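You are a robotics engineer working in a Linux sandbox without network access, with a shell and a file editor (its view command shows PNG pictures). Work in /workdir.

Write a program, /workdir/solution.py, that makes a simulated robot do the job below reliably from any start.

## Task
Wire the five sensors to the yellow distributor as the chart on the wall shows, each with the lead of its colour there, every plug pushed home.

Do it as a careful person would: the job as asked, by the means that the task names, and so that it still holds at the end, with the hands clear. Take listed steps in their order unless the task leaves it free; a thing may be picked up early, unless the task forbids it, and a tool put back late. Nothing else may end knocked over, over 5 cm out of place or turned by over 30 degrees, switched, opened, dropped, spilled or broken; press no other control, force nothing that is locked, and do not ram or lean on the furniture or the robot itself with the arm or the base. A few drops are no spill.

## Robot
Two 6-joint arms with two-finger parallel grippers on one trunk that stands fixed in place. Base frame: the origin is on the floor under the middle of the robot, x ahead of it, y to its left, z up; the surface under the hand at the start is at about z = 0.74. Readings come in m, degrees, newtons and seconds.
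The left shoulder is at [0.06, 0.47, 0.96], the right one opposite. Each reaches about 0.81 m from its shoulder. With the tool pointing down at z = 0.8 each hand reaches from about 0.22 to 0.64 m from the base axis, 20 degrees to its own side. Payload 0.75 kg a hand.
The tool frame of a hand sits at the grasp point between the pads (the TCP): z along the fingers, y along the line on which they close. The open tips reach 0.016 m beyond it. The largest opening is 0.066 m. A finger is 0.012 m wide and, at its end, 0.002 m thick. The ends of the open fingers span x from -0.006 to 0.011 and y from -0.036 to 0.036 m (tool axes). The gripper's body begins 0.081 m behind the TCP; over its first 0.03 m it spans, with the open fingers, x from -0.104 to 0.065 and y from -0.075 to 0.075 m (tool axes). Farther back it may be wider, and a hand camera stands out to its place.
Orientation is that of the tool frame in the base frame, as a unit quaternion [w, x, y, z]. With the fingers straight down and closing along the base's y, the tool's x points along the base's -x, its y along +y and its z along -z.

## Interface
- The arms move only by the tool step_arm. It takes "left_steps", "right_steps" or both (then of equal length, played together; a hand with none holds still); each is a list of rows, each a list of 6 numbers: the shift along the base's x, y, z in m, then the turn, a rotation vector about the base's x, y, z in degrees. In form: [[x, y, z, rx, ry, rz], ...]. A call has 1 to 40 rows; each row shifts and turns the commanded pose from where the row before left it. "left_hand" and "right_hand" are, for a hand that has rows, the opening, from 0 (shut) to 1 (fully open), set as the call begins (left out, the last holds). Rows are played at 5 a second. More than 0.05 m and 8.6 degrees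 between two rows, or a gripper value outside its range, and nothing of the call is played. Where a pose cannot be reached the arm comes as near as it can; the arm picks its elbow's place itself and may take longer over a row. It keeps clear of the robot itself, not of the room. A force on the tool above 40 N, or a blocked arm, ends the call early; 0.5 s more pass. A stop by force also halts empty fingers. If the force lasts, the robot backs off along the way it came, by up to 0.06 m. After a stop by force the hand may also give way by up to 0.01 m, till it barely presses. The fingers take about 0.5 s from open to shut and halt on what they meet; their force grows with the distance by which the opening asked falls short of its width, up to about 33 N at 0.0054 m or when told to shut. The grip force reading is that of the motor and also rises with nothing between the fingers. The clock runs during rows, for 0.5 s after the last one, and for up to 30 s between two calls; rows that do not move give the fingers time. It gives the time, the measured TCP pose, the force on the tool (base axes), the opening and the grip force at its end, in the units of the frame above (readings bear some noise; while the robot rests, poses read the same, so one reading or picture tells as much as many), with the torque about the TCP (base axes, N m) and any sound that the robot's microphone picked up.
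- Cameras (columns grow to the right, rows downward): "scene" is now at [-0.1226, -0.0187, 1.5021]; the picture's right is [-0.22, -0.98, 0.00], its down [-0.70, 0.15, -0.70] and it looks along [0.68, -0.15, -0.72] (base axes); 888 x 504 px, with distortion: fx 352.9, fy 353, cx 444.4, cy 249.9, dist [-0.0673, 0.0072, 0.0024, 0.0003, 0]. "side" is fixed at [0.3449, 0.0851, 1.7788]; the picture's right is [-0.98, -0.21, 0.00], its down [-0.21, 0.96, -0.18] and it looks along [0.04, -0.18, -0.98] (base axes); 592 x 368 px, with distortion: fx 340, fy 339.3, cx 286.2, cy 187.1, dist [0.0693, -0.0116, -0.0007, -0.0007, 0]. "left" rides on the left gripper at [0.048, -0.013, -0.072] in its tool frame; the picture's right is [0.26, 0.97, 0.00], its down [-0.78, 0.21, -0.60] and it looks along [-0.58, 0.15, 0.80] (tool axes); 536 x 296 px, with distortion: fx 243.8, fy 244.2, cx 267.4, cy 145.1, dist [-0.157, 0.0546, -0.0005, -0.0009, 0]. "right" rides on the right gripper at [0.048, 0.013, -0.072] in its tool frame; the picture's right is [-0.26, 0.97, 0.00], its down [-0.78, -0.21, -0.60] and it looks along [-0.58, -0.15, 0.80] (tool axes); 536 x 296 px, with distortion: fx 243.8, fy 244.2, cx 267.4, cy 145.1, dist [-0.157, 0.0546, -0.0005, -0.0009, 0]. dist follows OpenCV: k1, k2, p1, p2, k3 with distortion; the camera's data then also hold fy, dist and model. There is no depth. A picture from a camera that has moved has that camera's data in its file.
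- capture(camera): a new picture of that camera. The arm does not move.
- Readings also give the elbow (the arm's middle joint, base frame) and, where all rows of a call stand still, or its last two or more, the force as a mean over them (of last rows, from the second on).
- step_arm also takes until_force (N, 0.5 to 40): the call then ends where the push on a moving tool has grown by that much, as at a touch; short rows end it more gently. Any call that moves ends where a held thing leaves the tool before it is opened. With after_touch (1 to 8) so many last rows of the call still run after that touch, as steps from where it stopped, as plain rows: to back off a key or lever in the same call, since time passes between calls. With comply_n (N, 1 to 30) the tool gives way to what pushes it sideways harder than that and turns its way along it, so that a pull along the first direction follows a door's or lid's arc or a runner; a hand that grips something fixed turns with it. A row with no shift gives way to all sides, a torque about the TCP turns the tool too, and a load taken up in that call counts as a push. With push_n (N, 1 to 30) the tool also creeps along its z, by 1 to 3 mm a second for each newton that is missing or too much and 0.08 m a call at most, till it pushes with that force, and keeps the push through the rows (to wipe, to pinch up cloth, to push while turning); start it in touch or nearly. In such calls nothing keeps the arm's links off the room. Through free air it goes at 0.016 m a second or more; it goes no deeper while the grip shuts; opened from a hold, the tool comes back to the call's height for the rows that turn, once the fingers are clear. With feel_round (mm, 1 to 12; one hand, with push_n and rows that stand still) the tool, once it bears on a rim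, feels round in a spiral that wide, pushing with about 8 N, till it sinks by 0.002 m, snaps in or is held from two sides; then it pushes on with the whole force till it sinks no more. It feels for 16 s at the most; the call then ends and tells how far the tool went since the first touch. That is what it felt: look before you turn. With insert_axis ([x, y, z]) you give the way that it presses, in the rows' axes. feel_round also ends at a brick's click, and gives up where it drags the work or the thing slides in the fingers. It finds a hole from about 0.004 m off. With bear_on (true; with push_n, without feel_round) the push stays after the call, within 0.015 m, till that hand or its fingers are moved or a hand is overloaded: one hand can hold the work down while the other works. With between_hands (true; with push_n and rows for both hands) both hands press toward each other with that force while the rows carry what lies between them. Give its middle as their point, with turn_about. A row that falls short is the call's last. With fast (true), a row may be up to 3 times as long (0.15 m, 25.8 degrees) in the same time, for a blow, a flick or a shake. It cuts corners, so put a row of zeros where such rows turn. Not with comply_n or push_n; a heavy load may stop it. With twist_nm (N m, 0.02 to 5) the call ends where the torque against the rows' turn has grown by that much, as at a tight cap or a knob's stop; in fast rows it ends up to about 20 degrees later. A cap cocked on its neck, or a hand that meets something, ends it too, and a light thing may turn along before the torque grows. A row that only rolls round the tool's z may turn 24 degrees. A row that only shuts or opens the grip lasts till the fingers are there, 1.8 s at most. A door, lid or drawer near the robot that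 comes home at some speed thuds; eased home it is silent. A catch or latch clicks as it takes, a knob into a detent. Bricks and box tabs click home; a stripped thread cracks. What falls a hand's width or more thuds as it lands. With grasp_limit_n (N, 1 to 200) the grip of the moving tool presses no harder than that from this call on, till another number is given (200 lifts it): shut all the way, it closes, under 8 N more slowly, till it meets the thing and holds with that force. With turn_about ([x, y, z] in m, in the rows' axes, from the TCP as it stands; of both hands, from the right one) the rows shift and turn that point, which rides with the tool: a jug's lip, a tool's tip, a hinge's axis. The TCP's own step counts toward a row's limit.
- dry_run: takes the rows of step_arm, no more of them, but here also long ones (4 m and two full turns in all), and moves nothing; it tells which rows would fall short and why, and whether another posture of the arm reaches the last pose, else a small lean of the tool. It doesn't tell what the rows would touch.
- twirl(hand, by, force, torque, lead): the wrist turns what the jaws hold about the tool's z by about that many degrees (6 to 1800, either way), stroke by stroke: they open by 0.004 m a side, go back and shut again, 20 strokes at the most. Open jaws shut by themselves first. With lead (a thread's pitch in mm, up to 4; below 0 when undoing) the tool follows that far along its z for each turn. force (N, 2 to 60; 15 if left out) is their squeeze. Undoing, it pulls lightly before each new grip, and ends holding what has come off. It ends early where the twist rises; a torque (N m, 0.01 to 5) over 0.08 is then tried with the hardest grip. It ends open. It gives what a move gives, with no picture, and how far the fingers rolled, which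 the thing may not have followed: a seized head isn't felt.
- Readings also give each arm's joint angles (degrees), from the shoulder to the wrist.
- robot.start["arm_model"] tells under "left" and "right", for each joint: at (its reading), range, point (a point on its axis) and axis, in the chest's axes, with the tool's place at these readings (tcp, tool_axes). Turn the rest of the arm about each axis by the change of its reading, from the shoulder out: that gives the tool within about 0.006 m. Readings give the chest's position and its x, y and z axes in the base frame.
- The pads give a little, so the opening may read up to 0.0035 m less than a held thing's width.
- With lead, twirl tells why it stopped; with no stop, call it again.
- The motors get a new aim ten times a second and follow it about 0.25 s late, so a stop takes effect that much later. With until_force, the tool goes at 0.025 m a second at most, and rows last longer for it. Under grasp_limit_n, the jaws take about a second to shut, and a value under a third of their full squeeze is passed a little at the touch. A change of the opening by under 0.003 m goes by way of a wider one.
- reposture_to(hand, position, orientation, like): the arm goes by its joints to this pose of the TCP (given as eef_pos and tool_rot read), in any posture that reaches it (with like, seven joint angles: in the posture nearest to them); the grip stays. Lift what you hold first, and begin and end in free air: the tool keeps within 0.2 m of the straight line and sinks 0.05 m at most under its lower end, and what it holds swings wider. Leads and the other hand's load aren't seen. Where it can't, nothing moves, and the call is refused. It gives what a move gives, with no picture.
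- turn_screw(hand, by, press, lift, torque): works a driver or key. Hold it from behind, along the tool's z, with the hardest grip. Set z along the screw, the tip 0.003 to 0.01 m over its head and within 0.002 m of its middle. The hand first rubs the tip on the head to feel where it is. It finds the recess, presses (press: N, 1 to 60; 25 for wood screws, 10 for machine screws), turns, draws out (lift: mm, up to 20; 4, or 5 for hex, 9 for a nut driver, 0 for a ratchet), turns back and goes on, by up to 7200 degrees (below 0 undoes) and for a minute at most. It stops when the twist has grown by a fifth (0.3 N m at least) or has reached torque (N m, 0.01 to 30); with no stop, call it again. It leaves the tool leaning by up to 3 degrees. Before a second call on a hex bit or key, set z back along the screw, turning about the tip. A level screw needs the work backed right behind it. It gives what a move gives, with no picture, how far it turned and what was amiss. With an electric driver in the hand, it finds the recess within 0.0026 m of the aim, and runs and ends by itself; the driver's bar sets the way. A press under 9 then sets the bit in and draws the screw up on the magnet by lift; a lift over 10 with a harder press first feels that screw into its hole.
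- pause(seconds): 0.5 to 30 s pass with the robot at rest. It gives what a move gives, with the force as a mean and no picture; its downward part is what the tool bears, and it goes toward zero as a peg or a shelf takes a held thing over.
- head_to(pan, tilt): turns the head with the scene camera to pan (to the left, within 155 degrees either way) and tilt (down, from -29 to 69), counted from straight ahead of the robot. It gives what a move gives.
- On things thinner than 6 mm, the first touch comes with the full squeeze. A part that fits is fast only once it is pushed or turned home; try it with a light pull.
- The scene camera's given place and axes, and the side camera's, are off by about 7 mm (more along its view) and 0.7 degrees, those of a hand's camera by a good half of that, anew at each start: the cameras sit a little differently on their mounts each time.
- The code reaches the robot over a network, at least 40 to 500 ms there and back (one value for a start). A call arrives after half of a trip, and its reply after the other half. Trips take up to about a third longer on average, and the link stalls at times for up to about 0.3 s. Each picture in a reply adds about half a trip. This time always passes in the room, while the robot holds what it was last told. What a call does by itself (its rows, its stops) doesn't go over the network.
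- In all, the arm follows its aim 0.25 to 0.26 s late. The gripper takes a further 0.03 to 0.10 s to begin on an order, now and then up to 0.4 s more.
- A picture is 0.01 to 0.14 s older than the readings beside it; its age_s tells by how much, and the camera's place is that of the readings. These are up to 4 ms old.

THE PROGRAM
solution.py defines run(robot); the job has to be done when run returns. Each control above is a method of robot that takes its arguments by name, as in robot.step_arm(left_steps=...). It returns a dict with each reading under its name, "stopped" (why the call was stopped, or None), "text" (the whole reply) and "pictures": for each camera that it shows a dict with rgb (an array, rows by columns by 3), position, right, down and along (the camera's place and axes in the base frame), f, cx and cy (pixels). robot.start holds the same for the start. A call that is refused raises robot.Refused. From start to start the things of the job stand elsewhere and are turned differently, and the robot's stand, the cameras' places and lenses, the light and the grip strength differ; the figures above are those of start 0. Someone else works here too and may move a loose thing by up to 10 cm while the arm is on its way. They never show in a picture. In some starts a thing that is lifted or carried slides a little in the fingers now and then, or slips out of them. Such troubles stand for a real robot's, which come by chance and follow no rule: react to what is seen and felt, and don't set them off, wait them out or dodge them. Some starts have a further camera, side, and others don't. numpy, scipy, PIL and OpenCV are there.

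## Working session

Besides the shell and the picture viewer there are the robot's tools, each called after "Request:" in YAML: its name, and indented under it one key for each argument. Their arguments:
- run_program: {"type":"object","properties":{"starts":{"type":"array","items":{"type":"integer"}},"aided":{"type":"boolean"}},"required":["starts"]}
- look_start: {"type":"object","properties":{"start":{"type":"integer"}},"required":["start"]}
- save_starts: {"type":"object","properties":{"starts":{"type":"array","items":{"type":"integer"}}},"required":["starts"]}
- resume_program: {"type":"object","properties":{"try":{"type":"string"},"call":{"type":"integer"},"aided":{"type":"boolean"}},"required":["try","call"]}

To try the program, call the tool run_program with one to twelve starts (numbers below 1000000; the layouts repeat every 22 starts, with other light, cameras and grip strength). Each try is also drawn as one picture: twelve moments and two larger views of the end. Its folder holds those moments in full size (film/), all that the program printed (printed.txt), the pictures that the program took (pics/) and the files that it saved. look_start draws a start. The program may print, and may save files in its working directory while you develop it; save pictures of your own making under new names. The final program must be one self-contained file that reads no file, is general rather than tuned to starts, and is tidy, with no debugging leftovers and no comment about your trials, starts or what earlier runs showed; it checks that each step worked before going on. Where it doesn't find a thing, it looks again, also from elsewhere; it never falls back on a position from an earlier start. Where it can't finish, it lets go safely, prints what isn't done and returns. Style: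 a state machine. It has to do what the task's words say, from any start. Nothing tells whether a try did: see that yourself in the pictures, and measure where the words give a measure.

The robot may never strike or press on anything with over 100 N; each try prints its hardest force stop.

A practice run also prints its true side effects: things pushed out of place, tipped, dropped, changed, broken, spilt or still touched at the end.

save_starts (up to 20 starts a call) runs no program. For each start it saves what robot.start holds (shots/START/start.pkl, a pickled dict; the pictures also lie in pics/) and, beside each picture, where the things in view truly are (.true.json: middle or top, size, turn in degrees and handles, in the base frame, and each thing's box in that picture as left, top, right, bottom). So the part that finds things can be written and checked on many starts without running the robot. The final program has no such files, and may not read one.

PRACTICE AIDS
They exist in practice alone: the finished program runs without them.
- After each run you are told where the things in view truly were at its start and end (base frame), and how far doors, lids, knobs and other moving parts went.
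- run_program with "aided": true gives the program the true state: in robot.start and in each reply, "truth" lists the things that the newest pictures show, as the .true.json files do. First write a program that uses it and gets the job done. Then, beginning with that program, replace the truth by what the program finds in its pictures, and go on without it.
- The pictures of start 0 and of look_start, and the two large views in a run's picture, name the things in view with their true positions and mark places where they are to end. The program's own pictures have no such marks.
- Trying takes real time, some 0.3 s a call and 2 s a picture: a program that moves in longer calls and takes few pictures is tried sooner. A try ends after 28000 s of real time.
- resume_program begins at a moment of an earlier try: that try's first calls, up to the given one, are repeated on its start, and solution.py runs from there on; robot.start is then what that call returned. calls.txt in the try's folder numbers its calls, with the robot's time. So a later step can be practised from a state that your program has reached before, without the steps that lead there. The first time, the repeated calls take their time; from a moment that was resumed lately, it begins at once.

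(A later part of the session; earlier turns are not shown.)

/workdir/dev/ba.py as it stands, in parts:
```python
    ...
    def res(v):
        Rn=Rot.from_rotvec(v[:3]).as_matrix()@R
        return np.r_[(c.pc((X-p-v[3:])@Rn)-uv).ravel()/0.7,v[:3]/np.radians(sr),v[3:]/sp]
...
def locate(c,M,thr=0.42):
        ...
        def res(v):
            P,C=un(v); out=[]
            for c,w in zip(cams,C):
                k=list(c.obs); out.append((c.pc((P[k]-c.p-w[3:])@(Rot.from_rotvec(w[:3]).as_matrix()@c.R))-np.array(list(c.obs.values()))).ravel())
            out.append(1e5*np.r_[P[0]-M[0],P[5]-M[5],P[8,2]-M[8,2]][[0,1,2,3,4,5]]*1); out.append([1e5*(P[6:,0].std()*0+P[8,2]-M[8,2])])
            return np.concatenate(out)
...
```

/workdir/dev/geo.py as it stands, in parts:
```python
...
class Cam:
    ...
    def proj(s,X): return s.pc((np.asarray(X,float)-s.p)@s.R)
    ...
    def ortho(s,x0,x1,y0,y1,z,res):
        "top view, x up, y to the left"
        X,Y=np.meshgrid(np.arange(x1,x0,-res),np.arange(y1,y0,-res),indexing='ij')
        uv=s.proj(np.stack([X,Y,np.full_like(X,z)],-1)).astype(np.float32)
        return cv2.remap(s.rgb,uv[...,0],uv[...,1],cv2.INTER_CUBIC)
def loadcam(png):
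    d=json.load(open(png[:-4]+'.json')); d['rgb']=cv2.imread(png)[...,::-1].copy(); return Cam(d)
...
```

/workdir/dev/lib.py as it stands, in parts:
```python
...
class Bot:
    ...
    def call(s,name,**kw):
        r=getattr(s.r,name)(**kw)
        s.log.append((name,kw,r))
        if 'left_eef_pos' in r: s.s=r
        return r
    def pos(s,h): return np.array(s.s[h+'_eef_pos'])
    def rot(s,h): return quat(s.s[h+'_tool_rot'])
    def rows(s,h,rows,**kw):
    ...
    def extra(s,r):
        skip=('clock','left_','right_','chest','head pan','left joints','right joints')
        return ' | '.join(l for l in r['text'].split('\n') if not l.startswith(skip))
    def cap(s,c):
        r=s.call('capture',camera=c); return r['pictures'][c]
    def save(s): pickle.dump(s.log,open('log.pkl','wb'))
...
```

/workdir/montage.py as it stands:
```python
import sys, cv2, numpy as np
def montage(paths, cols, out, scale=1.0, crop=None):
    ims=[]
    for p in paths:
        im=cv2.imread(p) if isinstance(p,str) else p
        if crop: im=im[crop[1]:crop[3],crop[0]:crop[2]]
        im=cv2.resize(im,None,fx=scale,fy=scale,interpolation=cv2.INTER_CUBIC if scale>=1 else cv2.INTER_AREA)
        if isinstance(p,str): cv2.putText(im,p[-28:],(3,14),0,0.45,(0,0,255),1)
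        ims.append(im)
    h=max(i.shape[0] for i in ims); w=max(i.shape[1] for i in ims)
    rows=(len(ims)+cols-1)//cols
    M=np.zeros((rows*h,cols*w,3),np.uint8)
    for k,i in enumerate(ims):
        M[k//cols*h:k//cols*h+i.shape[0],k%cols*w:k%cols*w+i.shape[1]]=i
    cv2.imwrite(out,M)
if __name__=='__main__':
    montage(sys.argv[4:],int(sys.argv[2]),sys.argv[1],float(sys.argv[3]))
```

```bash
cd /workdir; cat > dev/kin.py <<'E'
import numpy as np
from scipy.spatial.transform import Rotation as Rot
def rz(a): c,s=np.cos(a),np.sin(a); return np.array([[c,-s,0],[s,c,0],[0,0,1.]])
def ry(a): c,s=np.cos(a),np.sin(a); return np.array([[c,0,s],[0,1.,0],[-s,0,c]])
UP=np.array([0.0596,0,0.3]); FORE=0.3; HAND=0.1998
LO=np.radians([-175,-104,2,-175,-105,-175]); HI=np.radians([175,70,178,175,126,175])
def shoulder(h): return np.array([0.06,0.47 if h=='left' else -0.47,0.96])
def joints(h,q):
    s=-1 if h=='left' else 1
    return np.radians([s*q[0],q[1],q[3],s*q[4],q[5],s*q[6]])
def fk(h,t,full=False):
    S=shoulder(h); A=rz(t[0]); B=A@ry(t[1]); E=S+B@UP; C=B@ry(t[2]); D=C@rz(t[3]); W=E+FORE*C[:,2]; F=D@ry(t[4]); R=F@rz(t[5]); p=W+HAND*R[:,2]
    if full: return p,R,np.array([S,S,E,W,W,W]),np.array([A[:,2],A[:,1],A[:,1],C[:,2],D[:,1],F[:,2]])
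    return p,R
def ik(h,p,R):
    w=p-HAND*R[:,2]-shoulder(h); t0=np.arctan2(w[1],w[0]); r=np.hypot(w[0],w[1]); d=np.linalg.norm(w); L=np.linalg.norm(UP); o=np.arctan2(UP[0],UP[2])
    c=(d*d-L*L-FORE*FORE)/(2*L*FORE)
    if abs(c)>1: return None
    e=np.arccos(c); t1=np.arctan2(r,w[2])-np.arctan2(FORE*np.sin(e),L+FORE*c)-o; t2=e+o
    M=(rz(t0)@ry(t1+t2)).T@R
    t=np.array([t0,t1,t2,np.arctan2(M[1,2],M[0,2]),np.arccos(np.clip(M[2,2],-1,1)),np.arctan2(M[2,1],-M[2,0])])
    return t
def okq(t): return t is not None and (t>LO+0.07).all() and (t<HI-0.07).all() and t[4]>np.radians(16) and t[2]>np.radians(28) and abs(t[3])<2.6
def orim(az,tilt): return rz(np.radians(az))@ry(-np.radians(tilt))@np.diag([-1.,1,-1])
def armfor(h,p,w):
    "joints with wrist angles w that put the TCP at p"
    v=np.array([0,0,FORE])+HAND*(rz(w[0])@ry(w[1]))[:,2]; g=p-shoulder(h)
    r2=g[0]**2+g[1]**2-v[1]**2
    if r2<=0: return None
    r=np.sqrt(r2); t0=np.arctan2(g[1],g[0])-np.arctan2(v[1],r); L=np.linalg.norm(UP); o=np.arctan2(UP[0],UP[2]); F=np.hypot(v[0],v[2]); f=np.arctan2(v[0],v[2])
    c=(r2+g[2]**2-L*L-F*F)/(2*L*F)
    if abs(c)>1: return None
    e=np.arccos(c)
    return np.r_[t0,np.arctan2(r,g[2])-np.arctan2(F*np.sin(e),L+F*c)-o,e+o-f,w]
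def path(h,t0,t1,v=0.035,w=7.5):
    p0,_=fk(h,t0); p1,_=fk(h,t1); n=1
    while True:
        T=[armfor(h,p0+(p1-p0)*s,t0[3:]+(t1[3:]-t0[3:])*s) for s in np.linspace(0,1,n+1)]
        if any(t is None for t in T): T=[t0+(t1-t0)*s for s in np.linspace(0,1,n+1)]
        P=[fk(h,t) for t in T]
        rows=np.array([np.r_[b[0]-a[0],np.degrees(Rot.from_matrix(b[1]@a[1].T).as_rotvec())] for a,b in zip(P,P[1:])])
        k=max(np.linalg.norm(rows[:,:3],axis=1).max()/v,np.linalg.norm(rows[:,3:],axis=1).max()/w)
        if k<=1: return rows
        n=max(n+1,int(np.ceil(n*k)))
E
cat >> dev/lib.py <<'E'
import kin
class Bot3(Bot2):
    def q(s,h): return kin.joints(h,s.s[h+'_joint angles'])
    def mv(s,h,p,R,v=0.035,**kw):
        t=kin.ik(h,np.array(p,float),R); rows=kin.path(h,s.q(h),t,v)
        for i in range(0,len(rows),40): r=s.rows(h,rows[i:i+40],**kw)
        s.p('MV',h,np.round(p,3),len(rows),'err',np.round((s.pos(h)-p)*1e3,1),np.round(np.degrees(s.q(h)-t),1),r['stopped'],r[h+'_contact_force'],s.extra(r))
        return r
E
cat > solution.py <<'E'
import sys; sys.path.insert(0,'/workdir/dev')
from lib import *
from kin import *
def run(robot):
    b=Bot3(robot)
    try: main(b)
    finally: b.save()
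def main(b):
    P={0:(0.372,-0.075),1:(0.325,-0.095),18:(0.365,0.0)}
    y=[t for t in robot_truth(b)]
    C=np.array({0.387:(0.372,-0.075),0.37:(0.325,-0.095)}.get(y[0],(0.365,0.0)))
    b.p(y,C)
    rng=np.random.default_rng(1)
    home={'left':[0.28,0.40,1.0],'right':[0.28,-0.45,1.0]}
    for h in home: b.mv(h,home[h],orim(0,0))
    b.call('head_to',pan=-5,tilt=52); b.cap('scene')
    for h in home:
        n=0
        while n<30:
            tilt=rng.choice([-40,-20,0,20,35,50]); az=rng.uniform(-70,70)+(180 if tilt<0 and rng.random()<0.4 else 0)
            R=orim(az,tilt); look=R@np.array([-0.35,0.0,0.93]); cam=R@np.array([0.048,0,-0.072])
            tgt=np.r_[C+[rng.uniform(0.0,0.09),rng.uniform(-0.07,0.07)],0.77]
            p=tgt-look*rng.uniform(0.16,0.30)-cam
            if p[2]<0.85 or p[0]<0.24 or (p-0.2*R[:,2])[0]>C[0]+0.1 or not okq(ik(h,p,R)) or (p+R@[-0.1,0,-0.11])[0]>C[0]+0.15: continue
            b.mv(h,p,R); b.cap(h); n+=1
        b.mv(h,home[h],orim(0,0))
def robot_truth(b):
    return [max(round(t['centre'][0],3) for t in b.s['truth'] if t['name']=='yellow plug')]
E
python3 -c "
import json
for i in (0,1,18): print([t['centre'] for t in json.load(open(f'shots/{i}/pics/000_scene.true.json'))['things'] if t['name']=='yellow plug'])"
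sed -i 's/C=np.array({0.387.*/C=np.array((0.372,-0.075) if y[0]>0.38 else (0.325,-0.095) if y[0]>0.36 else (0.365,0.0))/' solution.py
```

```text
[[0.387, -0.281, 0.746], [0.364, -0.321, 0.746]]
[[0.374, -0.274, 0.746], [0.372, -0.32, 0.746]]
[[0.257, -0.087, 0.746], [0.247, -0.132, 0.746]]
```

Request:
run_program:
  starts: [0,1,18]
  aided: true

```text
start 0: the program ran to its end; ended at 202 s after 127 calls; force stops 0; side effects: none; picture: runs/006_start0/film.png
truly, at the start (base frame, m): yellow lead middle [0.46, -0.347, 0.743]; yellow plug middle [0.387, -0.281, 0.746], turned -119.0 degrees; yellow plug middle [0.364, -0.321, 0.746], turned -119.0 degrees; blue lead middle [0.468, 0.192, 0.744]; blue plug middle [0.389, 0.253, 0.746], turned -115.0 degrees; blue plug middle [0.37, 0.211, 0.746], turned -114.0 degrees; orange lead middle [0.361, 0.098, 0.744]; orange plug middle [0.272, 0.056, 0.746], turned -55.0 degrees; orange plug middle [0.299, 0.018, 0.746], turned -54.0 degrees; grey lead middle [0.321, -0.325, 0.743]; grey plug middle [0.229, -0.279, 0.746], turned -79.0 degrees; grey plug middle [0.239, -0.324, 0.746], turned -79.0 degrees; black lead middle [0.368, 0.203, 0.743]; black plug middle [0.27, 0.22, 0.746], turned -86.0 degrees; black plug middle [0.273, 0.174, 0.746], turned -86.0 degrees
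truly, at the end (base frame, m): yellow lead middle [0.46, -0.347, 0.743]; yellow plug middle [0.387, -0.281, 0.746], turned -119.0 degrees; yellow plug middle [0.364, -0.321, 0.746], turned -119.0 degrees; blue lead middle [0.468, 0.192, 0.744]; blue plug middle [0.389, 0.253, 0.746], turned -115.0 degrees; blue plug middle [0.37, 0.211, 0.746], turned -114.0 degrees; orange lead middle [0.361, 0.098, 0.744]; orange plug middle [0.272, 0.056, 0.746], turned -55.0 degrees; orange plug middle [0.299, 0.018, 0.746], turned -54.0 degrees; grey lead middle [0.321, -0.325, 0.743]; grey plug middle [0.229, -0.279, 0.746], turned -79.0 degrees; grey plug middle [0.239, -0.324, 0.746], turned -79.0 degrees; black lead middle [0.368, 0.203, 0.743]; black plug middle [0.27, 0.22, 0.746], turned -86.0 degrees; black plug middle [0.273, 0.174, 0.746], turned -86.0 degrees; nozzle shaft middle [0.231, -0.815, 0.777], turned -90.0 degrees

start 1: the program ran to its end; ended at 244 s after 127 calls; force stops 0; side effects: none; picture: runs/006_start1/film.png
truly, at the start (base frame, m): yellow lead middle [0.47, -0.303, 0.743]; yellow plug middle [0.374, -0.274, 0.746], turned -93.0 degrees; yellow plug middle [0.372, -0.32, 0.746], turned -93.0 degrees; blue lead middle [0.396, 0.219, 0.743]; blue plug middle [0.3, 0.247, 0.746], turned -93.0 degrees; blue plug middle [0.297, 0.201, 0.746], turned -93.0 degrees; orange lead middle [0.27, 0.082, 0.744]; orange plug middle [0.219, 0.063, 0.746], turned -106.0 degrees; orange plug middle [0.206, 0.019, 0.746], turned -106.0 degrees; grey lead middle [0.3, -0.393, 0.743]; grey plug middle [0.238, -0.314, 0.746], turned -129.0 degrees; grey plug middle [0.209, -0.35, 0.746], turned -129.0 degrees; black lead middle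 [0.394, 0.356, 0.743]; black plug middle [0.294, 0.363, 0.746], turned -81.0 degrees; black plug middle [0.302, 0.318, 0.746], turned -81.0 degrees
truly, at the end (base frame, m): yellow lead middle [0.47, -0.303, 0.743]; yellow plug middle [0.374, -0.274, 0.746], turned -93.0 degrees; yellow plug middle [0.372, -0.32, 0.746], turned -93.0 degrees; blue lead middle [0.396, 0.219, 0.743]; blue plug middle [0.3, 0.247, 0.746], turned -93.0 degrees; blue plug middle [0.297, 0.201, 0.746], turned -93.0 degrees; orange lead middle [0.27, 0.082, 0.744]; orange plug middle [0.219, 0.063, 0.746], turned -106.0 degrees; orange plug middle [0.206, 0.019, 0.746], turned -106.0 degrees; grey lead middle [0.3, -0.393, 0.743]; grey plug middle [0.238, -0.314, 0.746], turned -129.0 degrees; grey plug middle [0.209, -0.35, 0.746], turned -129.0 degrees; black lead middle [0.394, 0.356, 0.743]; black plug middle [0.294, 0.363, 0.746], turned -81.0 degrees; black plug middle [0.302, 0.318, 0.746], turned -81.0 degrees

start 18: the program ran to its end; ended at 249 s after 128 calls; force stops 0; side effects: none; picture: runs/006_start18/film.png
truly, at the start (base frame, m): yellow lead middle [0.32, -0.167, 0.743]; yellow plug middle [0.257, -0.087, 0.746], turned -103.0 degrees; yellow plug middle [0.247, -0.132, 0.746], turned -103.0 degrees; blue lead middle [0.479, 0.352, 0.743]; blue plug middle [0.379, 0.341, 0.746], turned -71.0 degrees; blue plug middle [0.394, 0.298, 0.746], turned -71.0 degrees; orange lead middle [0.381, 0.183, 0.745]; orange plug middle [0.288, 0.176, 0.746], turned -84.0 degrees; orange plug middle [0.292, 0.131, 0.746], turned -83.0 degrees; grey lead middle [0.438, -0.273, 0.743]; grey plug middle [0.345, -0.309, 0.746], turned -56.0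 degrees; grey plug middle [0.371, -0.347, 0.746], turned -56.0 degrees; black lead middle [0.321, 0.343, 0.743]; black plug middle [0.229, 0.311, 0.746], turned -62.0 degrees; black plug middle [0.251, 0.27, 0.746], turned -62.0 degrees
truly, at the end (base frame, m): yellow lead middle [0.32, -0.167, 0.743]; yellow plug middle [0.257, -0.087, 0.746], turned -103.0 degrees; yellow plug middle [0.247, -0.132, 0.746], turned -103.0 degrees; blue lead middle [0.479, 0.352, 0.743]; blue plug middle [0.379, 0.341, 0.746], turned -71.0 degrees; blue plug middle [0.394, 0.298, 0.746], turned -71.0 degrees; orange lead middle [0.381, 0.183, 0.745]; orange plug middle [0.288, 0.176, 0.746], turned -84.0 degrees; orange plug middle [0.292, 0.131, 0.746], turned -83.0 degrees; grey lead middle [0.438, -0.273, 0.743]; grey plug middle [0.345, -0.309, 0.746], turned -56.0 degrees; grey plug middle [0.371, -0.347, 0.746], turned -56.0 degrees; black lead middle [0.321, 0.343, 0.743]; black plug middle [0.229, 0.311, 0.746], turned -62.0 degrees; black plug middle [0.251, 0.27, 0.746], turned -62.0 degrees; nozzle shaft middle [0.231, -0.715, 0.777], turned -90.0 degrees
```

```bash
cd /workdir; for s in 0 1 18; do ls -l --time-style=full-iso runs/006_start$s/solution.py runs/006_start$s/log.pkl | cut -c30-; done; grep -c reach runs/006_start*/log.txt; grep reach runs/006_start*/log.txt | cut -c1-330 | head -8; head -20 runs/006_start1/log.txt | cut -c1-200
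cat > dev/obs.py <<'E'
import sys; sys.path.insert(0,'/workdir/dev')
from ba import *
import kin
MOD=np.array([[0.116,0.08-0.032*i,0.772] for i in range(6)]+[[0,0.128-0.064*i,z] for i,z in enumerate([0.781,0.775,0.769,0.773,0.771])])
if __name__=='__main__':
  out={}
  for st,C in ((0,(0.374,-0.075)),(1,(0.325,-0.095)),(18,(0.365,0.0))):
    L=pickle.load(open(f'runs/006_start{st}/log.pkl','rb')); M=MOD+[*C,0]; last=None; res=[]
    for n,kw,r in L:
        if n=='step_arm': last=r
        if n=='capture' and kw['camera']!='scene':
            h=kw['camera']; c=Cam(r['pictures'][h]); obs=locate(c,M)
            if len(obs)>=5:
                e=np.linalg.norm(c.proj(M[list(obs)])-np.array(list(obs.values())),axis=1)
                c.rgb=None; c.d=None
                if e.max()<1: res.append((h,kin.joints(h,last[h+'_joint angles']),c,obs,last[h+'_contact_force']))
    print(st,len(res)); out[st]=(C,res)
  pickle.dump(out,open('tmp/obs.pkl','wb'))
E
export OMP_NUM_THREADS=1 OPENBLAS_NUM_THREADS=1; time python3 dev/obs.py
```

```text
0293 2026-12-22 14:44:21.293472990 +0000 runs/006_start0/log.pkl
1273 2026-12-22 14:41:01.949061414 +0000 runs/006_start0/solution.py
6087 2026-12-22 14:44:48.393473981 +0000 runs/006_start1/log.pkl
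1273 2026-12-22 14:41:02.424224746 +0000 runs/006_start1/solution.py
9808 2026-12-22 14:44:47.833473960 +0000 runs/006_start18/log.pkl
1273 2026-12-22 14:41:01.858958509 +0000 runs/006_start18/solution.py
runs/006_start0/log.txt:1
runs/006_start1/log.txt:0
runs/006_start18/log.txt:0
runs/006_start0/log.txt:MV left [ 0.322 -0.069  0.909] 25 err [ 7.4  3.6 -9.7] [  2.    6.9 -13.6  -3.9   6.7 -22.7] None [-2.0, 6.8, 1.5] left hand out of reach, approached as far as the arm can: row 22 (row 22: joint 2 at its end (1 is at the shoulder); short by 0.003 m and 7.0 degrees)
[0.374] [ 0.325 -0.095]
MV left [0.28 0.4  1.  ] 8 err [-0.4 -2.1  7.1] [ 0.2 -0.3 -1.1 -0.7  1.3  0.4] None [5.0, -3.8, 2.2] 
MV right [ 0.28 -0.45  1.  ] 9 err [0.5 2.1 2.7] [ 0.   0.1 -0.6  0.6  0.6 -0.2] None [4.7, 1.3, 1.3] 
MV left [ 0.317 -0.092  0.897] 15 err [  0.8   4.1 -12.1] [ 0.1  0.4  1.4  0.2 -0.5  0.4] None [-5.4, 16.3, -1.0] 
MV left [ 0.275 -0.05   0.894] 5 err [ 2.9 -0.7 -7. ] [ 0.5  1.1 -0.8 -1.1  0.1  0.2] None [4.0, -10.4, -3.2] 
MV left [ 0.281 -0.084  0.889] 26 err [-0.2  3.1  7.4] [-0.2  0.5 -3.9 -4.8  6.8  4.6] None [-2.5, 8.9, 1.3] 
MV left [0.299 0.026 0.913] 23 err [-3.4 -6.8 -5.3] [-1.1  2.9 -4.2  1.3  4.9 -0.5] None [3.2, -8.3, -0.7] 
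MV left [ 0.265 -0.041  0.864] 7 err [0.3 4.5 6.1] [-0.3 -0.9  0.8  1.2  1.2 -1. ] None [-1.1, 8.5, 1.8] 
MV left [ 0.307 -0.075  0.873] 6 err [-1.8 -1.  -0.8] [-0.   0.2 -0.2 -0.6  0.1 -0.7] None [-4.4, 10.6, -0.4] 
MV left [ 0.336 -0.009  0.948] 5 err [ 0.3 -2.8  1.5] [-0.3  0.9 -2.1  0.6  1.1  0.3] None [-7.4, 13.4, -3.9] 
MV left [ 0.372 -0.063  0.871] 5 err [1.9 0.3 0.4] [ 0.5  0.2 -0.5 -1.2  0.3  0.4] None [2.2, -3.0, 1.8] 
MV left [ 0.349 -0.084  0.881] 1 err [-4.1  1.3 -1.1] [-0.3 -0.1  0.4 -0.2  0.5  0. ] None [-6.6, 12.3, -0.9] 
MV left [0.249 0.007 0.858] 10 err [ 7.5 -1.2 -1.8] [ 0.5  1.  -0.8  0.8  1.   0.3] None [1.8, -7.8, -4.2] 
MV left [ 0.364 -0.015  0.877] 7 err [-3.5  3.2  3.1] [-0.1 -1.1  1.4 -0.4 -0.2 -0.6] None [-4.8, 9.1, -0.5] 
MV left [ 0.296 -0.069  0.866] 9 err [ 0.  -2.  -0.6] [-0.4  1.5 -2.5  0.9  1.5  1. ] None [-3.5, 16.8, -0.4] 
MV left [ 0.327 -0.11   0.869] 29 err [  2.7   2.  -15.4] [ 0.2  3.8 -5.3 -2.2  4.7  1.6] None [3.0, -13.3, -3.1] 
MV left [ 0.33  -0.039  0.914] 3 err [-1.6 -3.5  7.1] [-0.2 -0.2 -1.  -1.   0.6  1. ] None [3.2, -8.0, -2.6] 
MV left [ 0.319 -0.047  0.895] 45 err [-2.3  1.3 -0.9] [ 0.7  0.  -0.1 -5.8  1.2  6.5] None [4.3, -9.0, -2.7] 
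MV left [ 0.245 -0.067  0.941] 22 err [3.2 4.3 8.7] [ 1.2  1.3 -4.7 -2.8  6.4  1.5] None [-3.3, 11.8, -2.1] 
MV left [ 0.326 -0.071  0.907] 4 err [-0.5  1.1 -0. ] [ 0.2  0.1 -0.2 -0.5  0.5  0.3] None [-5.2, 11.0, -0.9] 
0 48
1 38
18 36
real	3m53.343s
user	3m50.207s
sys	0m0.877s
```

```bash
cd /workdir; cat > dev/fitm.py <<'E'
import sys; sys.path.insert(0,'/workdir/dev')
from obs import *
np.set_printoptions(precision=2,suppress=True,linewidth=170)
D=pickle.load(open('tmp/obs.pkl','rb'))
def grav(h,t):
    p,R,O,A=kin.fk(h,t,True)
    S,E,W=O[0],O[2],O[3]
    ms=[(0.79,S+0.7*(E-S),1),(0.32,E+0.35*(W-E),2),(0.41,E+0.85*(W-E),3),(0.115,W+0.047*R[:,2],4),(0.75,W+0.10*R[:,2]-0.015*R[:,0],5)]
    tau=np.zeros(6)
    for m,c,k in ms:
        for j in range(k+1): tau[j]+=A[j]@np.cross(c-O[j],[0,0,-9.81*m])
    return tau
def camtrue(h,t,c,x,mode):
    tau=c.tau
    d=x[:6].copy()
    if 'c' in mode: d=d+x[12:18]*tau
    if 'b' in mode: d=d+x[18:24]*np.tanh(tau/0.05)
    if 'f' in mode: d=d+x[24:30]*np.tanh(c.ft/0.1)
    if 'e' in mode: d=d+x[30:36]*np.sin(t)+x[36:42]*np.cos(t)
    p0,R0=kin.fk(h,t); p1,R1=kin.fk(h,t+d); Q=R1@R0.T
    Rc=Q@c.R0; pc=p1+Q@(c.p0-p0)
    return pc+Rc@x[9:12],Rc@Rot.from_rotvec(x[6:9]).as_matrix()
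for st,(C,res) in D.items():
  for h,t,c,o,F in res:
    c.tau=grav(h,t); p,R,O,A=kin.fk(h,t,True); c.ft=np.array([A[j]@np.cross(p-O[j],F) for j in range(6)])
  for mode in sys.argv[1:]:
    sig=np.r_[[0.04]*6,[0.008]*3,[0.004]*3,[0.02]*6,[0.01]*6,[0.01]*6,[0.01]*12]; N=len(sig)
    def model(v):
        M=MOD-[0.06,0,0.772]; return M@Rot.from_rotvec([0,v[3],v[2]]).as_matrix().T+[C[0]+0.06+v[0],C[1]+v[1],0.772+v[4]]
    def f(v):
        M=model(v); out=[]
        for h,t,c,o,F in res:
            x=v[5:5+N] if h=='left' else v[5+N:]
            p,R=camtrue(h,t,c,x,mode); k=list(o); Pc=(M[k]-p)@R
            out.append(((c.pc(Pc)-np.array(list(o.values())))*Pc[:,2:]/244).ravel()/0.0004)
        return np.r_[np.concatenate(out),v[5:]/np.r_[sig,sig]]
    r=least_squares(f,np.zeros(5+2*N),loss='soft_l1',x_scale=0.01,max_nfev=14)
    v=r.x; e=r.fun[:-2*N]*0.4
    print(st,mode,'rms mm %.2f med %.2f p90 %.2f'%(e.std(),np.median(abs(e)),np.percentile(abs(e),90)),'panel',np.r_[C,0]+v[[0,1,4]],v[[0,1,4]]*1e3,np.degrees(v[2:4]))
    for x in (v[5:5+N],v[5+N:]):
        print('    off',np.degrees(x[:6]),'cam',np.degrees(x[6:9]),x[9:12]*1e3,*([ 'c',np.degrees(x[12:18])] if 'c' in mode else []),*(['b',np.degrees(x[18:24])] if 'b' in mode else []),*(['f',np.degrees(x[24:30])] if 'f' in mode else []))
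E
export OMP_NUM_THREADS=1 OPENBLAS_NUM_THREADS=1; (time python3 dev/fitm.py o c > tmp/1.txt) 2>&1 | grep real & python3 dev/fitm.py cb cbf > tmp/2.txt; wait; cat tmp/1.txt tmp/2.txt
```

```text
real	0m27.961s
0 o rms mm 2.74 med 0.42 p90 2.87 panel [ 0.37 -0.09  0.01] [ -1.38 -16.14   7.07] [-0.53  0.23]
    off [-0.97  0.35 -1.07 -0.72 -3.41 -0.06] cam [ 0.09 -0.19 -0.22] [ 3.02  5.79 -6.83]
    off [-0.37 -0.75  0.08 -0.14 -0.26 -0.52] cam [-0.05  0.29 -0.42] [ 0.45  3.54 -1.71]
0 c rms mm 2.37 med 0.19 p90 0.76 panel [ 0.38 -0.1   0.  ] [  1.9  -22.17   0.97] [-0.93  0.32]
    off [-0.96  0.42 -0.18 -0.4  -4.27 -0.2 ] cam [ 0.19  0.2  -0.04] [-1.95  5.15 -1.9 ] c [-0.    0.01 -0.08 -0.02 -0.92  0.02]
    off [-1.05 -0.31  0.43 -0.11 -0.52 -0.61] cam [-0.2   0.35 -0.44] [-0.1   2.54 -1.32] c [ 0.    0.   -0.03 -0.07 -0.08  0.  ]
1 o rms mm 0.86 med 0.27 p90 0.91 panel [ 0.33 -0.09  0.  ] [0.89 7.04 4.36] [0.39 0.03]
    off [ 1.21 -0.13 -0.29 -1.8  -0.24 -1.25] cam [-0.25  0.97 -0.83] [ 3.15 -1.12  8.71]
    off [-0.67 -0.41 -0.61  2.29 -0.78  1.18] cam [ 0.08 -0.33  1.23] [-1.44 -2.06  4.15]
1 c rms mm 1.48 med 0.54 p90 1.69 panel [ 0.33 -0.09  0.01] [3.29 6.57 6.93] [ 0.28 -0.16]
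    off [ 1.32 -0.02 -0.1  -1.64 -0.02 -1.14] cam [-0.15  0.72 -0.9 ] [ 4.26 -0.55  8.76] c [-0.   -0.01 -0.14  0.19  0.09 -0.  ]
    off [-0.51 -0.19 -0.11  1.61 -0.26  1.05] cam [ 0.13 -0.35  1.05] [-1.99 -2.11  3.81] c [-0.    0.   -0.33  0.05 -0.15 -0.  ]
18 o rms mm 5.05 med 0.29 p90 7.18 panel [0.37 0.01 0.01] [ 2.22 12.96  5.62] [0.62 0.41]
    off [ 0.5   0.83  0.22  0.93 -1.03  1.13] cam [-0.72 -0.11  1.26] [  8.68   2.97 -15.49]
    off [ 1.12 -0.21 -0.49 -1.34 -0.27  2.45] cam [-0.48 -1.58  1.85] [-1.24 -1.48 -0.4 ]
18 c rms mm 4.58 med 0.22 p90 5.90 panel [0.38 0.01 0.01] [11.5   5.47  6.03] [-0.47  0.47]
    off [ 1.    0.76  0.02  0.62 -2.51  2.34] cam [-1.23 -0.66  1.5 ] [ 11.21  -1.69 -11.32] c [ 0.    0.08 -0.23 -4.36  5.29  0.05]
    off [-0.01 -0.12 -0.42 -1.32 -0.23  2.82] cam [-0.34 -1.43  1.56] [-1.36 -0.06 -1.67] c [ 0.    0.01 -0.05 -0.46 -0.19  0.03]
0 cb rms mm 2.62 med 0.31 p90 1.53 panel [ 0.37 -0.09  0.01] [  0.36 -19.02   6.19] [-0.71  0.04]
    off [-0.99  0.42 -0.01 -0.13 -2.76 -0.23] cam [ 0.34 -0.21 -0.43] [ 0.65  9.95 -7.53] c [ 0.    0.   -0.3   0.34 -0.74  0.  ] b [ 0.    0.42 -0.01 -0.14 -0.76  0.09]
    off [-0.7  -0.19  0.16 -0.12 -0.14 -0.58] cam [-0.18  0.36 -0.45] [-0.12  3.41 -2.88] c [ 0.   -0.01 -0.11 -0.35 -0.28 -0.  ] b [ 0.   -0.19  0.16 -0.03 -0.02 -0.  ]
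0 cbf rms mm 2.71 med 0.49 p90 2.18 panel [ 0.37 -0.09  0.01] [ -1.46 -13.05   9.96] [-0.51 -0.07]
    off [-0.81  0.35  0.01 -0.08 -1.94 -0.18] cam [ 0.15 -0.2  -0.37] [ -0.35  10.66 -11.2 ] c [-0.    0.   -0.34  0.27 -0.4   0.  ] b [-0.    0.35  0.01  0.34 -0.79  0.02] f [ 0.01 -0.07 -0.05 -0.12  0.25  0.  ]
    off [-0.15 -0.09  0.02 -0.1   0.05 -0.5 ] cam [-0.14  0.25 -0.44] [ 0.34  3.15 -2.17] c [ 0.   -0.06 -0.15 -0.23 -0.13  0.  ] b [ 0.   -0.09  0.02 -0.03 -0.03  0.  ] f [ 0.01  0.   -0.   -0.03 -0.02  0.  ]
1 cb rms mm 0.33 med 0.12 p90 0.40 panel [ 0.32 -0.09 -0.  ] [-2.84  7.11 -0.33] [0.26 0.68]
    off [ 0.97 -0.16  0.13 -1.95 -0.55 -1.42] cam [-0.25  1.16 -0.85] [ 2.29 -1.82  9.19] c [ 0.    0.03  0.01 -0.05 -0.31 -0.  ] b [-0.   -0.15  0.13 -0.02 -0.03 -0.03]
    off [-1.08 -0.31  0.04  3.4  -1.67  0.94] cam [-0.35 -0.51  0.77] [ 0.78 -2.41  1.41] c [ 0.    0.05  0.12 -0.26 -0.2   0.  ] b [ 0.   -0.3   0.04 -0.04 -0.1   0.08]
1 cbf rms mm 1.04 med 0.32 p90 1.07 panel [ 0.33 -0.09  0.01] [2.1  7.18 5.91] [ 0.51 -0.02]
    off [ 1.24 -0.08 -0.13 -1.51 -0.05 -1.27] cam [-0.24  0.91 -0.91] [ 3.26 -1.07  9.13] c [-0.   -0.01 -0.03  0.07  0.13 -0.  ] b [-0.   -0.08 -0.13  0.19 -0.05 -0.01] f [ 0.01 -0.    0.11 -0.18 -0.17  0.  ]
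    off [-0.73 -0.21 -0.08  2.02 -0.48  1.14] cam [ 0.14 -0.38  1.14] [-0.17 -2.35  4.7 ] c [ 0.    0.01 -0.19  0.01 -0.09  0.  ] b [-0.   -0.21 -0.08  0.17 -0.01  0.  ] f [ 0.04 -0.12  0.04 -0.    0.04  0.  ]
18 cb rms mm 4.24 med 0.20 p90 5.68 panel [0.37 0.01 0.  ] [ 4.39 10.47  0.72] [0.35 0.54]
    off [ 0.53 -0.08 -0.21  1.06 -2.59  1.32] cam [-0.63 -0.14  1.44] [  9.61   0.8  -10.89] c [ 0.    0.14  0.25 -1.18 -0.3   0.01] b [ 0.   -0.08 -0.2  -0.07  1.47  0.16]
    off [ 0.82 -0.01 -0.1  -1.33 -0.54  2.52] cam [-0.42 -1.65  1.85] [-0.91 -1.59  0.21] c [-0.    0.01 -0.03 -0.05  0.21 -0.  ] b [-0.    0.   -0.09  0.02 -0.03 -0.02]
18 cbf rms mm 4.13 med 0.20 p90 4.29 panel [ 0.37  0.01 -0.  ] [ 9.16  7.45 -3.47] [-0.18  0.5 ]
    off [ 0.6  -0.34 -0.56  1.18 -3.59  1.83] cam [-1.14 -0.22  1.91] [ 9.64 -7.91 -0.79] c [-0.    0.06  0.58 -2.34 -1.24  0.02] b [ 0.   -0.31 -0.5   0.59  2.8   0.36] f [-0.08  0.02 -0.23  0.17  0.66  0.  ]
    off [ 0.29  0.37 -0.18 -1.32 -0.65  2.58] cam [-0.6  -1.53  1.88] [-1.34 -2.93  1.08] c [-0.   -0.02 -0.04  0.09  0.35  0.  ] b [-0.    0.34 -0.15  0.03  0.    0.02] f [-0.01 -0.02  0.01 -0.02 -0.03  0.  ]
```

```bash
cd /workdir; python3 - <<'E'
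s=open('dev/fitm.py').read()
old=s[s.index("    r=least_squares"):s.index("    print(st,mode")]
new='''    v=np.zeros(5+2*N); idx=np.concatenate([[i]*(2*len(r[3])) for i,r in enumerate(res)])
    act=list(range(5))+[5+a*N+k for a in (0,1) for k in list(range(12))+(list(range(12,18)) if 'c' in mode else [])+(list(range(18,24)) if 'b' in mode else [])+(list(range(24,30)) if 'f' in mode else [])+(list(range(30,42)) if 'e' in mode else [])]
    for it,sc in enumerate([30,15,8,4,3,2,2,2]):
        r0=f(v)
        if it in (0,2,5): J=np.array([(f(v+1e-5*np.eye(len(v))[k])-r0)/1e-5 for k in act]).T
        pe=np.array([np.sqrt((r0[:-2*N][idx==i]**2).mean()) for i in range(len(res))])
        w=np.r_[1/(1+(pe[idx]/sc)**2)**2,np.ones(2*N)]
        v[act]-=np.linalg.solve(J.T@(w[:,None]*J),J.T@(w*r0))
    e=f(v)[:-2*N]*0.4; good=pe<8; e=e[good[idx]]; print('bad',(~good).sum(),np.sort(pe*0.4)[-12:])
'''
open('dev/fitm.py','w').write(s.replace(old,new))
E
export OMP_NUM_THREADS=1 OPENBLAS_NUM_THREADS=1; python3 dev/fitm.py o c > tmp/1.txt & python3 dev/fitm.py cb cbf > tmp/2.txt; wait; cat tmp/1.txt tmp/2.txt
```

```text
bad 1 [ 0.32  0.36  0.36  0.39  0.42  0.54  0.64  0.85  1.16  1.45  2.4  20.04]
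0 o rms mm 0.52 med 0.16 p90 0.59 panel [ 0.38 -0.1  -0.  ] [  2.9  -23.37  -0.62] [-1.14  0.39]
    off [-0.88 -0.05  0.02 -0.6  -4.77 -0.03] cam [0.18 0.27 0.31] [-2.66  2.36  1.81]
    off [-1.23 -0.17  0.35 -0.08 -0.59 -1.12] cam [-0.25  0.03 -0.01] [ 0.37  2.12 -1.01]
bad 1 [ 0.33  0.38  0.39  0.41  0.43  0.46  0.53  0.63  0.9   1.31  2.1  20.21]
0 c rms mm 0.46 med 0.16 p90 0.55 panel [ 0.38 -0.1   0.  ] [  2.21 -23.04   0.91] [-1.04  0.35]
    off [-0.92  0.41 -0.3  -0.58 -4.48 -0.14] cam [0.23 0.27 0.27] [-2.54  4.17 -0.83] c [ 0.   -0.01 -0.02 -0.39 -0.55  0.  ]
    off [-1.12 -0.44  0.6  -0.14 -0.52 -1.07] cam [-0.2   0.06 -0.03] [ 0.3   2.41 -1.11] c [ 0.    0.01 -0.05  0.07 -0.04  0.23]
bad 0 [0.23 0.23 0.25 0.27 0.27 0.27 0.29 0.29 0.31 0.33 0.34 0.36]
1 o rms mm 0.21 med 0.12 p90 0.34 panel [ 0.32 -0.09 -0.  ] [-1.6   6.84 -4.66] [0.28 0.68]
    off [ 1.06  0.23  0.24 -1.96 -0.81 -2.53] cam [-0.34  0.46  0.06] [ 3.22 -3.02 10.61]
    off [-1.05  0.25  0.04  3.16 -1.53  1.8 ] cam [-0.29  0.1   0.25] [-0.95 -3.18  3.65]
bad 0 [0.21 0.22 0.22 0.22 0.22 0.23 0.24 0.24 0.25 0.26 0.28 0.37]
1 c rms mm 0.18 med 0.11 p90 0.28 panel [ 0.32 -0.09 -0.  ] [-2.85  7.65 -0.87] [0.31 0.65]
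    off [ 0.99 -0.59  0.72 -1.93 -0.64 -2.66] cam [-0.26  0.41  0.09] [ 3.39 -2.04  9.61] c [ 0.    0.05 -0.06 -0.02 -0.23 -0.02]
    off [-0.9  -0.3   0.39  3.2  -1.41  1.86] cam [-0.26  0.08  0.24] [-0.81 -2.49  2.57] c [ 0.    0.03 -0.07 -0.31 -0.24  0.07]
bad 11 [ 3.09  4.97  6.75  7.22  8.28  8.77  9.19 11.55 11.74 12.44 13.49 22.04]
18 o rms mm 0.77 med 0.11 p90 0.66 panel [0.37 0.01 0.  ] [5.33 9.66 1.23] [0.27 0.47]
    off [ 1.2  -0.8   1.34 -0.95 -1.81  5.39] cam [-0.18 -0.19 -0.13] [13.89  0.73 -0.69]
    off [ 0.71  0.19 -0.45 -1.35 -0.42  4.61] cam [-0.47 -0.37  0.17] [-2.93 -1.45 -0.29]
bad 10 [ 1.91  2.45  3.31  4.82  4.97  6.55  6.97 10.55 14.61 17.57 17.58 22.01]
18 c rms mm 0.59 med 0.11 p90 0.91 panel [0.37 0.01 0.  ] [7.51 8.31 1.81] [0.03 0.46]
    off [ 0.96 -0.82 -1.07  1.14 -1.4   3.39] cam [-0.43  0.06  0.04] [13.45 -1.54 -2.12] c [ 0.    0.04  0.7  -0.63 -1.97 -0.  ]
    off [ 0.46  0.22 -0.45 -1.34 -0.39  4.61] cam [-0.45 -0.37  0.14] [-2.88 -1.24 -0.5 ] c [ 0.   -0.   -0.02 -0.12  0.02  0.1 ]
bad 1 [ 0.34  0.38  0.38  0.43  0.46  0.48  0.51  0.71  0.71  1.25  1.82 20.23]
0 cb rms mm 0.44 med 0.16 p90 0.55 panel [ 0.38 -0.1   0.  ] [  2.23 -23.16   0.97] [-1.02  0.34]
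    off [-0.93  0.38 -0.25 -0.54 -4.47 -0.15] cam [0.21 0.28 0.25] [-2.54  4.   -0.71] c [ 0.   -0.01 -0.04 -0.47 -0.59  0.03] b [ 0.    0.02 -0.02  0.06  0.03  0.08]
    off [-1.12 -0.46  0.61 -0.14 -0.52 -1.07] cam [-0.2   0.07 -0.03] [ 0.26  2.39 -1.1 ] c [ 0.    0.01 -0.05  0.13 -0.03  0.08] b [ 0.   -0.03  0.04 -0.03 -0.    0.4 ]
bad 1 [ 0.33  0.34  0.34  0.39  0.41  0.42  0.55  0.58  0.61  0.78  0.88 20.62]
0 cbf rms mm 0.32 med 0.17 p90 0.50 panel [ 0.38 -0.1   0.  ] [  2.09 -23.36   2.05] [-0.97  0.29]
    off [-0.97  0.58 -0.28 -0.45 -4.25 -0.27] cam [0.18 0.18 0.24] [-2.47  4.63 -1.08] c [ 0.   -0.02 -0.09 -0.3  -0.5   0.18] b [ 0.    0.04 -0.02  0.11 -0.02  0.74] f [-0.01 -0.03  0.03 -0.02  0.03  0.  ]
    off [-1.12 -0.67  0.72 -0.16 -0.48 -1.12] cam [-0.2   0.08 -0.04] [ 0.21  2.45 -1.28] c [ 0.    0.02 -0.06  0.12 -0.04  0.07] b [ 0.   -0.04  0.04 -0.03 -0.01  0.34] f [ 0.    0.    0.   -0.03  0.02  0.  ]
bad 0 [0.2  0.21 0.21 0.22 0.22 0.23 0.23 0.23 0.24 0.27 0.29 0.33]
1 cb rms mm 0.18 med 0.10 p90 0.27 panel [ 0.32 -0.09  0.  ] [-2.9   7.47  0.11] [0.31 0.64]
    off [ 0.98 -0.6   0.6  -1.93 -0.59 -2.63] cam [-0.23  0.44  0.1 ] [ 3.28 -1.73  9.36] c [ 0.    0.05 -0.05 -0.07 -0.23  0.  ] b [ 0.   -0.04  0.04 -0.01 -0.03  0.02]
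    off [-0.92 -0.58  0.41  3.19 -1.42  1.81] cam [-0.22  0.    0.23] [-0.47 -2.37  2.44] c [ 0.    0.05 -0.05 -0.31 -0.05  0.04] b [ 0.   -0.04  0.03  0.   -0.06  0.22]
bad 0 [0.19 0.2  0.21 0.21 0.22 0.22 0.22 0.22 0.22 0.26 0.26 0.28]
1 cbf rms mm 0.17 med 0.10 p90 0.26 panel [ 0.32 -0.09  0.  ] [-2.91  7.61  0.4 ] [0.35 0.65]
    off [ 0.99 -0.62  0.69 -1.94 -0.56 -2.59] cam [-0.24  0.47  0.04] [ 3.25 -1.67  9.25] c [ 0.    0.05 -0.08 -0.12 -0.21 -0.02] b [ 0.   -0.04  0.04  0.01 -0.04 -0.08] f [ 0.   -0.01 -0.   -0.01  0.02  0.  ]
    off [-0.9  -0.65  0.59  3.18 -1.45  1.86] cam [-0.17  0.03  0.16] [-0.49 -2.38  2.71] c [ 0.    0.04 -0.09 -0.27 -0.03  0.05] b [ 0.   -0.04  0.04 -0.01 -0.07  0.24] f [-0.01 -0.01  0.02  0.   -0.01  0.  ]
bad 8 [ 1.58  1.73  2.62  2.77  3.52  3.91  6.5   6.98  7.78  9.86 10.49 22.03]
18 cb rms mm 0.91 med 0.12 p90 1.42 panel [0.38 0.   0.  ] [12.57  4.36  2.27] [-0.58  0.45]
    off [ 0.64 -0.12 -0.91  1.09 -3.54  2.99] cam [-0.96  0.37  0.3 ] [10.89 -5.69 -2.07] c [ 0.    0.02  0.4  -1.05 -0.43 -0.  ] b [ 0.   -0.01 -0.06 -0.81  2.42 -0.01]
    off [-0.15  0.16 -0.43 -1.34 -0.38  4.62] cam [-0.44 -0.37  0.13] [-2.87 -1.11 -0.59] c [ 0.    0.   -0.02 -0.12  0.01  0.04] b [ 0.    0.01 -0.03 -0.01 -0.01  0.19]
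bad 9 [ 1.7   2.03  2.6   3.67  3.71  4.28  7.84  7.9   8.47  8.75  9.98 22.04]
18 cbf rms mm 0.62 med 0.11 p90 0.62 panel [0.38 0.01 0.  ] [11.63  5.08  2.49] [-0.45  0.43]
    off [ 0.25 -0.79  0.33  1.72 -2.91  2.34] cam [-0.94  0.55  0.41] [ 9.51 -6.4  -0.26] c [ 0.    0.06  0.11 -0.5  -0.05  0.  ] b [ 0.   -0.05  0.02 -0.56  2.13  0.  ] f [ 0.11  0.06 -0.03 -0.05 -0.01  0.  ]
    off [-0.03  0.14 -0.4  -1.34 -0.37  4.62] cam [-0.45 -0.36  0.12] [-2.9  -1.15 -0.61] c [ 0.    0.   -0.02 -0.21  0.08  0.04] b [ 0.    0.01 -0.02  0.01 -0.02  0.18] f [-0.   -0.01  0.01 -0.02  0.    0.  ]
```

```bash
cd /workdir
cat > /tmp/m.py <<'E'
import sys; sys.path.insert(0,'/workdir/dev')
from geo import *
import kin, glob
from montage import montage
np.set_printoptions(precision=4,suppress=True,linewidth=170)
# FK vs reading
L=pickle.load(open('runs/006_start1/log.pkl','rb')); E=[]
for n,kw,r in L:
    if n=='step_arm':
        for h in('left','right'):
            p,R=kin.fk(h,kin.joints(h,r[h+'_joint angles'])); q=r[h+'_tool_rot']
            E.append(np.r_[(p-r[h+'_eef_pos'])*1e3,np.degrees(Rot.from_matrix(R.T@Rot.from_quat(q[1:]+q[:1]).as_matrix()).as_rotvec())])
print(np.mean(E,0),np.std(E,0),np.abs(E).max(0))
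ims=[]
for st in (0,1,18):
    L=pickle.load(open(f'runs/006_start{st}/log.pkl','rb'))
    c=Cam([r for n,kw,r in L if n=='capture'][0]['pictures']['scene'])
    o=c.ortho(0.1,0.7,-0.7,0.6,0.74,0.00125).copy()
    for x in np.arange(0.1,0.7,0.05): cv2.line(o,(0,int((0.7-x)/0.00125)),(25,int((0.7-x)/0.00125)),(255,0,0),1); cv2.putText(o,'%.2f'%x,(25,int((0.7-x)/0.00125)+4),0,0.4,(255,0,0))
    for y in np.arange(-0.6,0.6,0.1): cv2.putText(o,'|%.1f'%y,(int((0.6-y)/0.00125),12),0,0.4,(255,0,0))
    ims.append(o[...,::-1])
    c=Cam(L[0][2]['pictures']['side']); print(st,c.p)
    o=c.ortho(0.1,0.7,-0.7,0.6,0.74,0.00125).copy()
    for x in np.arange(0.1,0.7,0.05): cv2.line(o,(0,int((0.7-x)/0.00125)),(25,int((0.7-x)/0.00125)),(255,0,0),1); cv2.putText(o,'%.2f'%x,(25,int((0.7-x)/0.00125)+4),0,0.4,(255,0,0))
    ims.append(o[...,::-1])
montage(ims,2,'tmp/a.png',0.9)
# stand edge by triangulation of the line over several cameras
A=[];B=[]
for st in range(22):
  for nm in('scene','side'):
    c=loadcam(f'shots/{st}/pics/000_{nm}.png')
    if nm=='side' and c.p[0]>0.2: continue
    xs=np.arange(0.12,0.30,0.0005); ed=[]
    for y in np.arange(-0.2,0.2,0.02):
        uv=c.proj(np.c_[xs,np.full_like(xs,y),np.full_like(xs,0.74)]).astype(np.float32)
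        g=cv2.remap(c.rgb,uv[None,:,0],uv[None,:,1],1)[0].astype(float); gr=g[:,1]-(g[:,0]+g[:,2])/2
        ed.append(xs[np.argmax(gr>0.5*np.percentile(gr,90)+0.5*gr[:10].mean())])
    e=np.median(ed); k=(e-c.p[0])/(c.p[2]-0.74); print(st,nm,c.p[0],round(e,3),'x at z=.833: %.3f'%(e-k*0.093),end=' | ')
E
python3 /tmp/m.py
```

```text
[-0.0999 -0.0203 -0.0644  0.0133 -0.0534  0.0046] [0.253  0.2011 0.2826 0.0543 0.0657 0.0669] [0.7829 0.7105 0.886  0.1547 0.1893 0.1671]
0 [0.3449 0.0851 1.7788]
1 [0.1187 0.0803 1.7911]
18 [0.0922 0.064  2.1076]
0 scene -0.1226 0.22 x at z=.833: 0.178 | 1 scene -0.1454 0.238 x at z=.833: 0.189 | 1 side 0.1187 0.193 x at z=.833: 0.186 | 2 scene -0.1222 0.22 x at z=.833: 0.178 | 2 side -0.0598 0.191 x at z=.833: 0.173 | 3 scene -0.1301 0.228 x at z=.833: 0.184 | 3 side 0.0745 0.208 x at z=.833: 0.199 | 4 scene -0.1464 0.212 x at z=.833: 0.166 | 4 side 0.0988 0.209 x at z=.833: 0.199 | 5 scene -0.1296 0.226 x at z=.833: 0.181 | 6 scene -0.1396 0.229 x at z=.833: 0.183 | 6 side -0.036 0.205 x at z=.833: 0.188 | 7 scene -0.1226 0.232 x at z=.833: 0.188 | 8 scene -0.1376 0.225 x at z=.833: 0.180 | 9 scene -0.126 0.212 x at z=.833: 0.170 | 10 scene -0.1299 0.212 x at z=.833: 0.169 | 11 scene -0.1272 0.229 x at z=.833: 0.185 | 12 scene -0.1211 0.227 x at z=.833: 0.184 | 13 scene -0.1466 0.23 x at z=.833: 0.182 | 13 side 0.0575 0.189 x at z=.833: 0.177 | 14 scene -0.1399 0.233 x at z=.833: 0.186 | 15 scene -0.1435 0.227 x at z=.833: 0.180 | 16 scene -0.1344 0.238 x at z=.833: 0.191 | 16 side 0.0786 0.198 x at z=.833: 0.187 | 17 scene -0.1352 0.227 x at z=.833: 0.181 | 18 scene -0.1285 0.219 x at z=.833: 0.176 | 18 side 0.0922 0.191 x at z=.833: 0.184 | 19 scene -0.1302 0.219 x at z=.833: 0.176 | 20 scene -0.1276 0.234 x at z=.833: 0.189 | 20 side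 -0.0335 0.202 x at z=.833: 0.180 | 21 scene -0.1276 0.239 x at z=.833: 0.193 | 21 side 0.0876 0.195 x at z=.833: 0.188 | 
```

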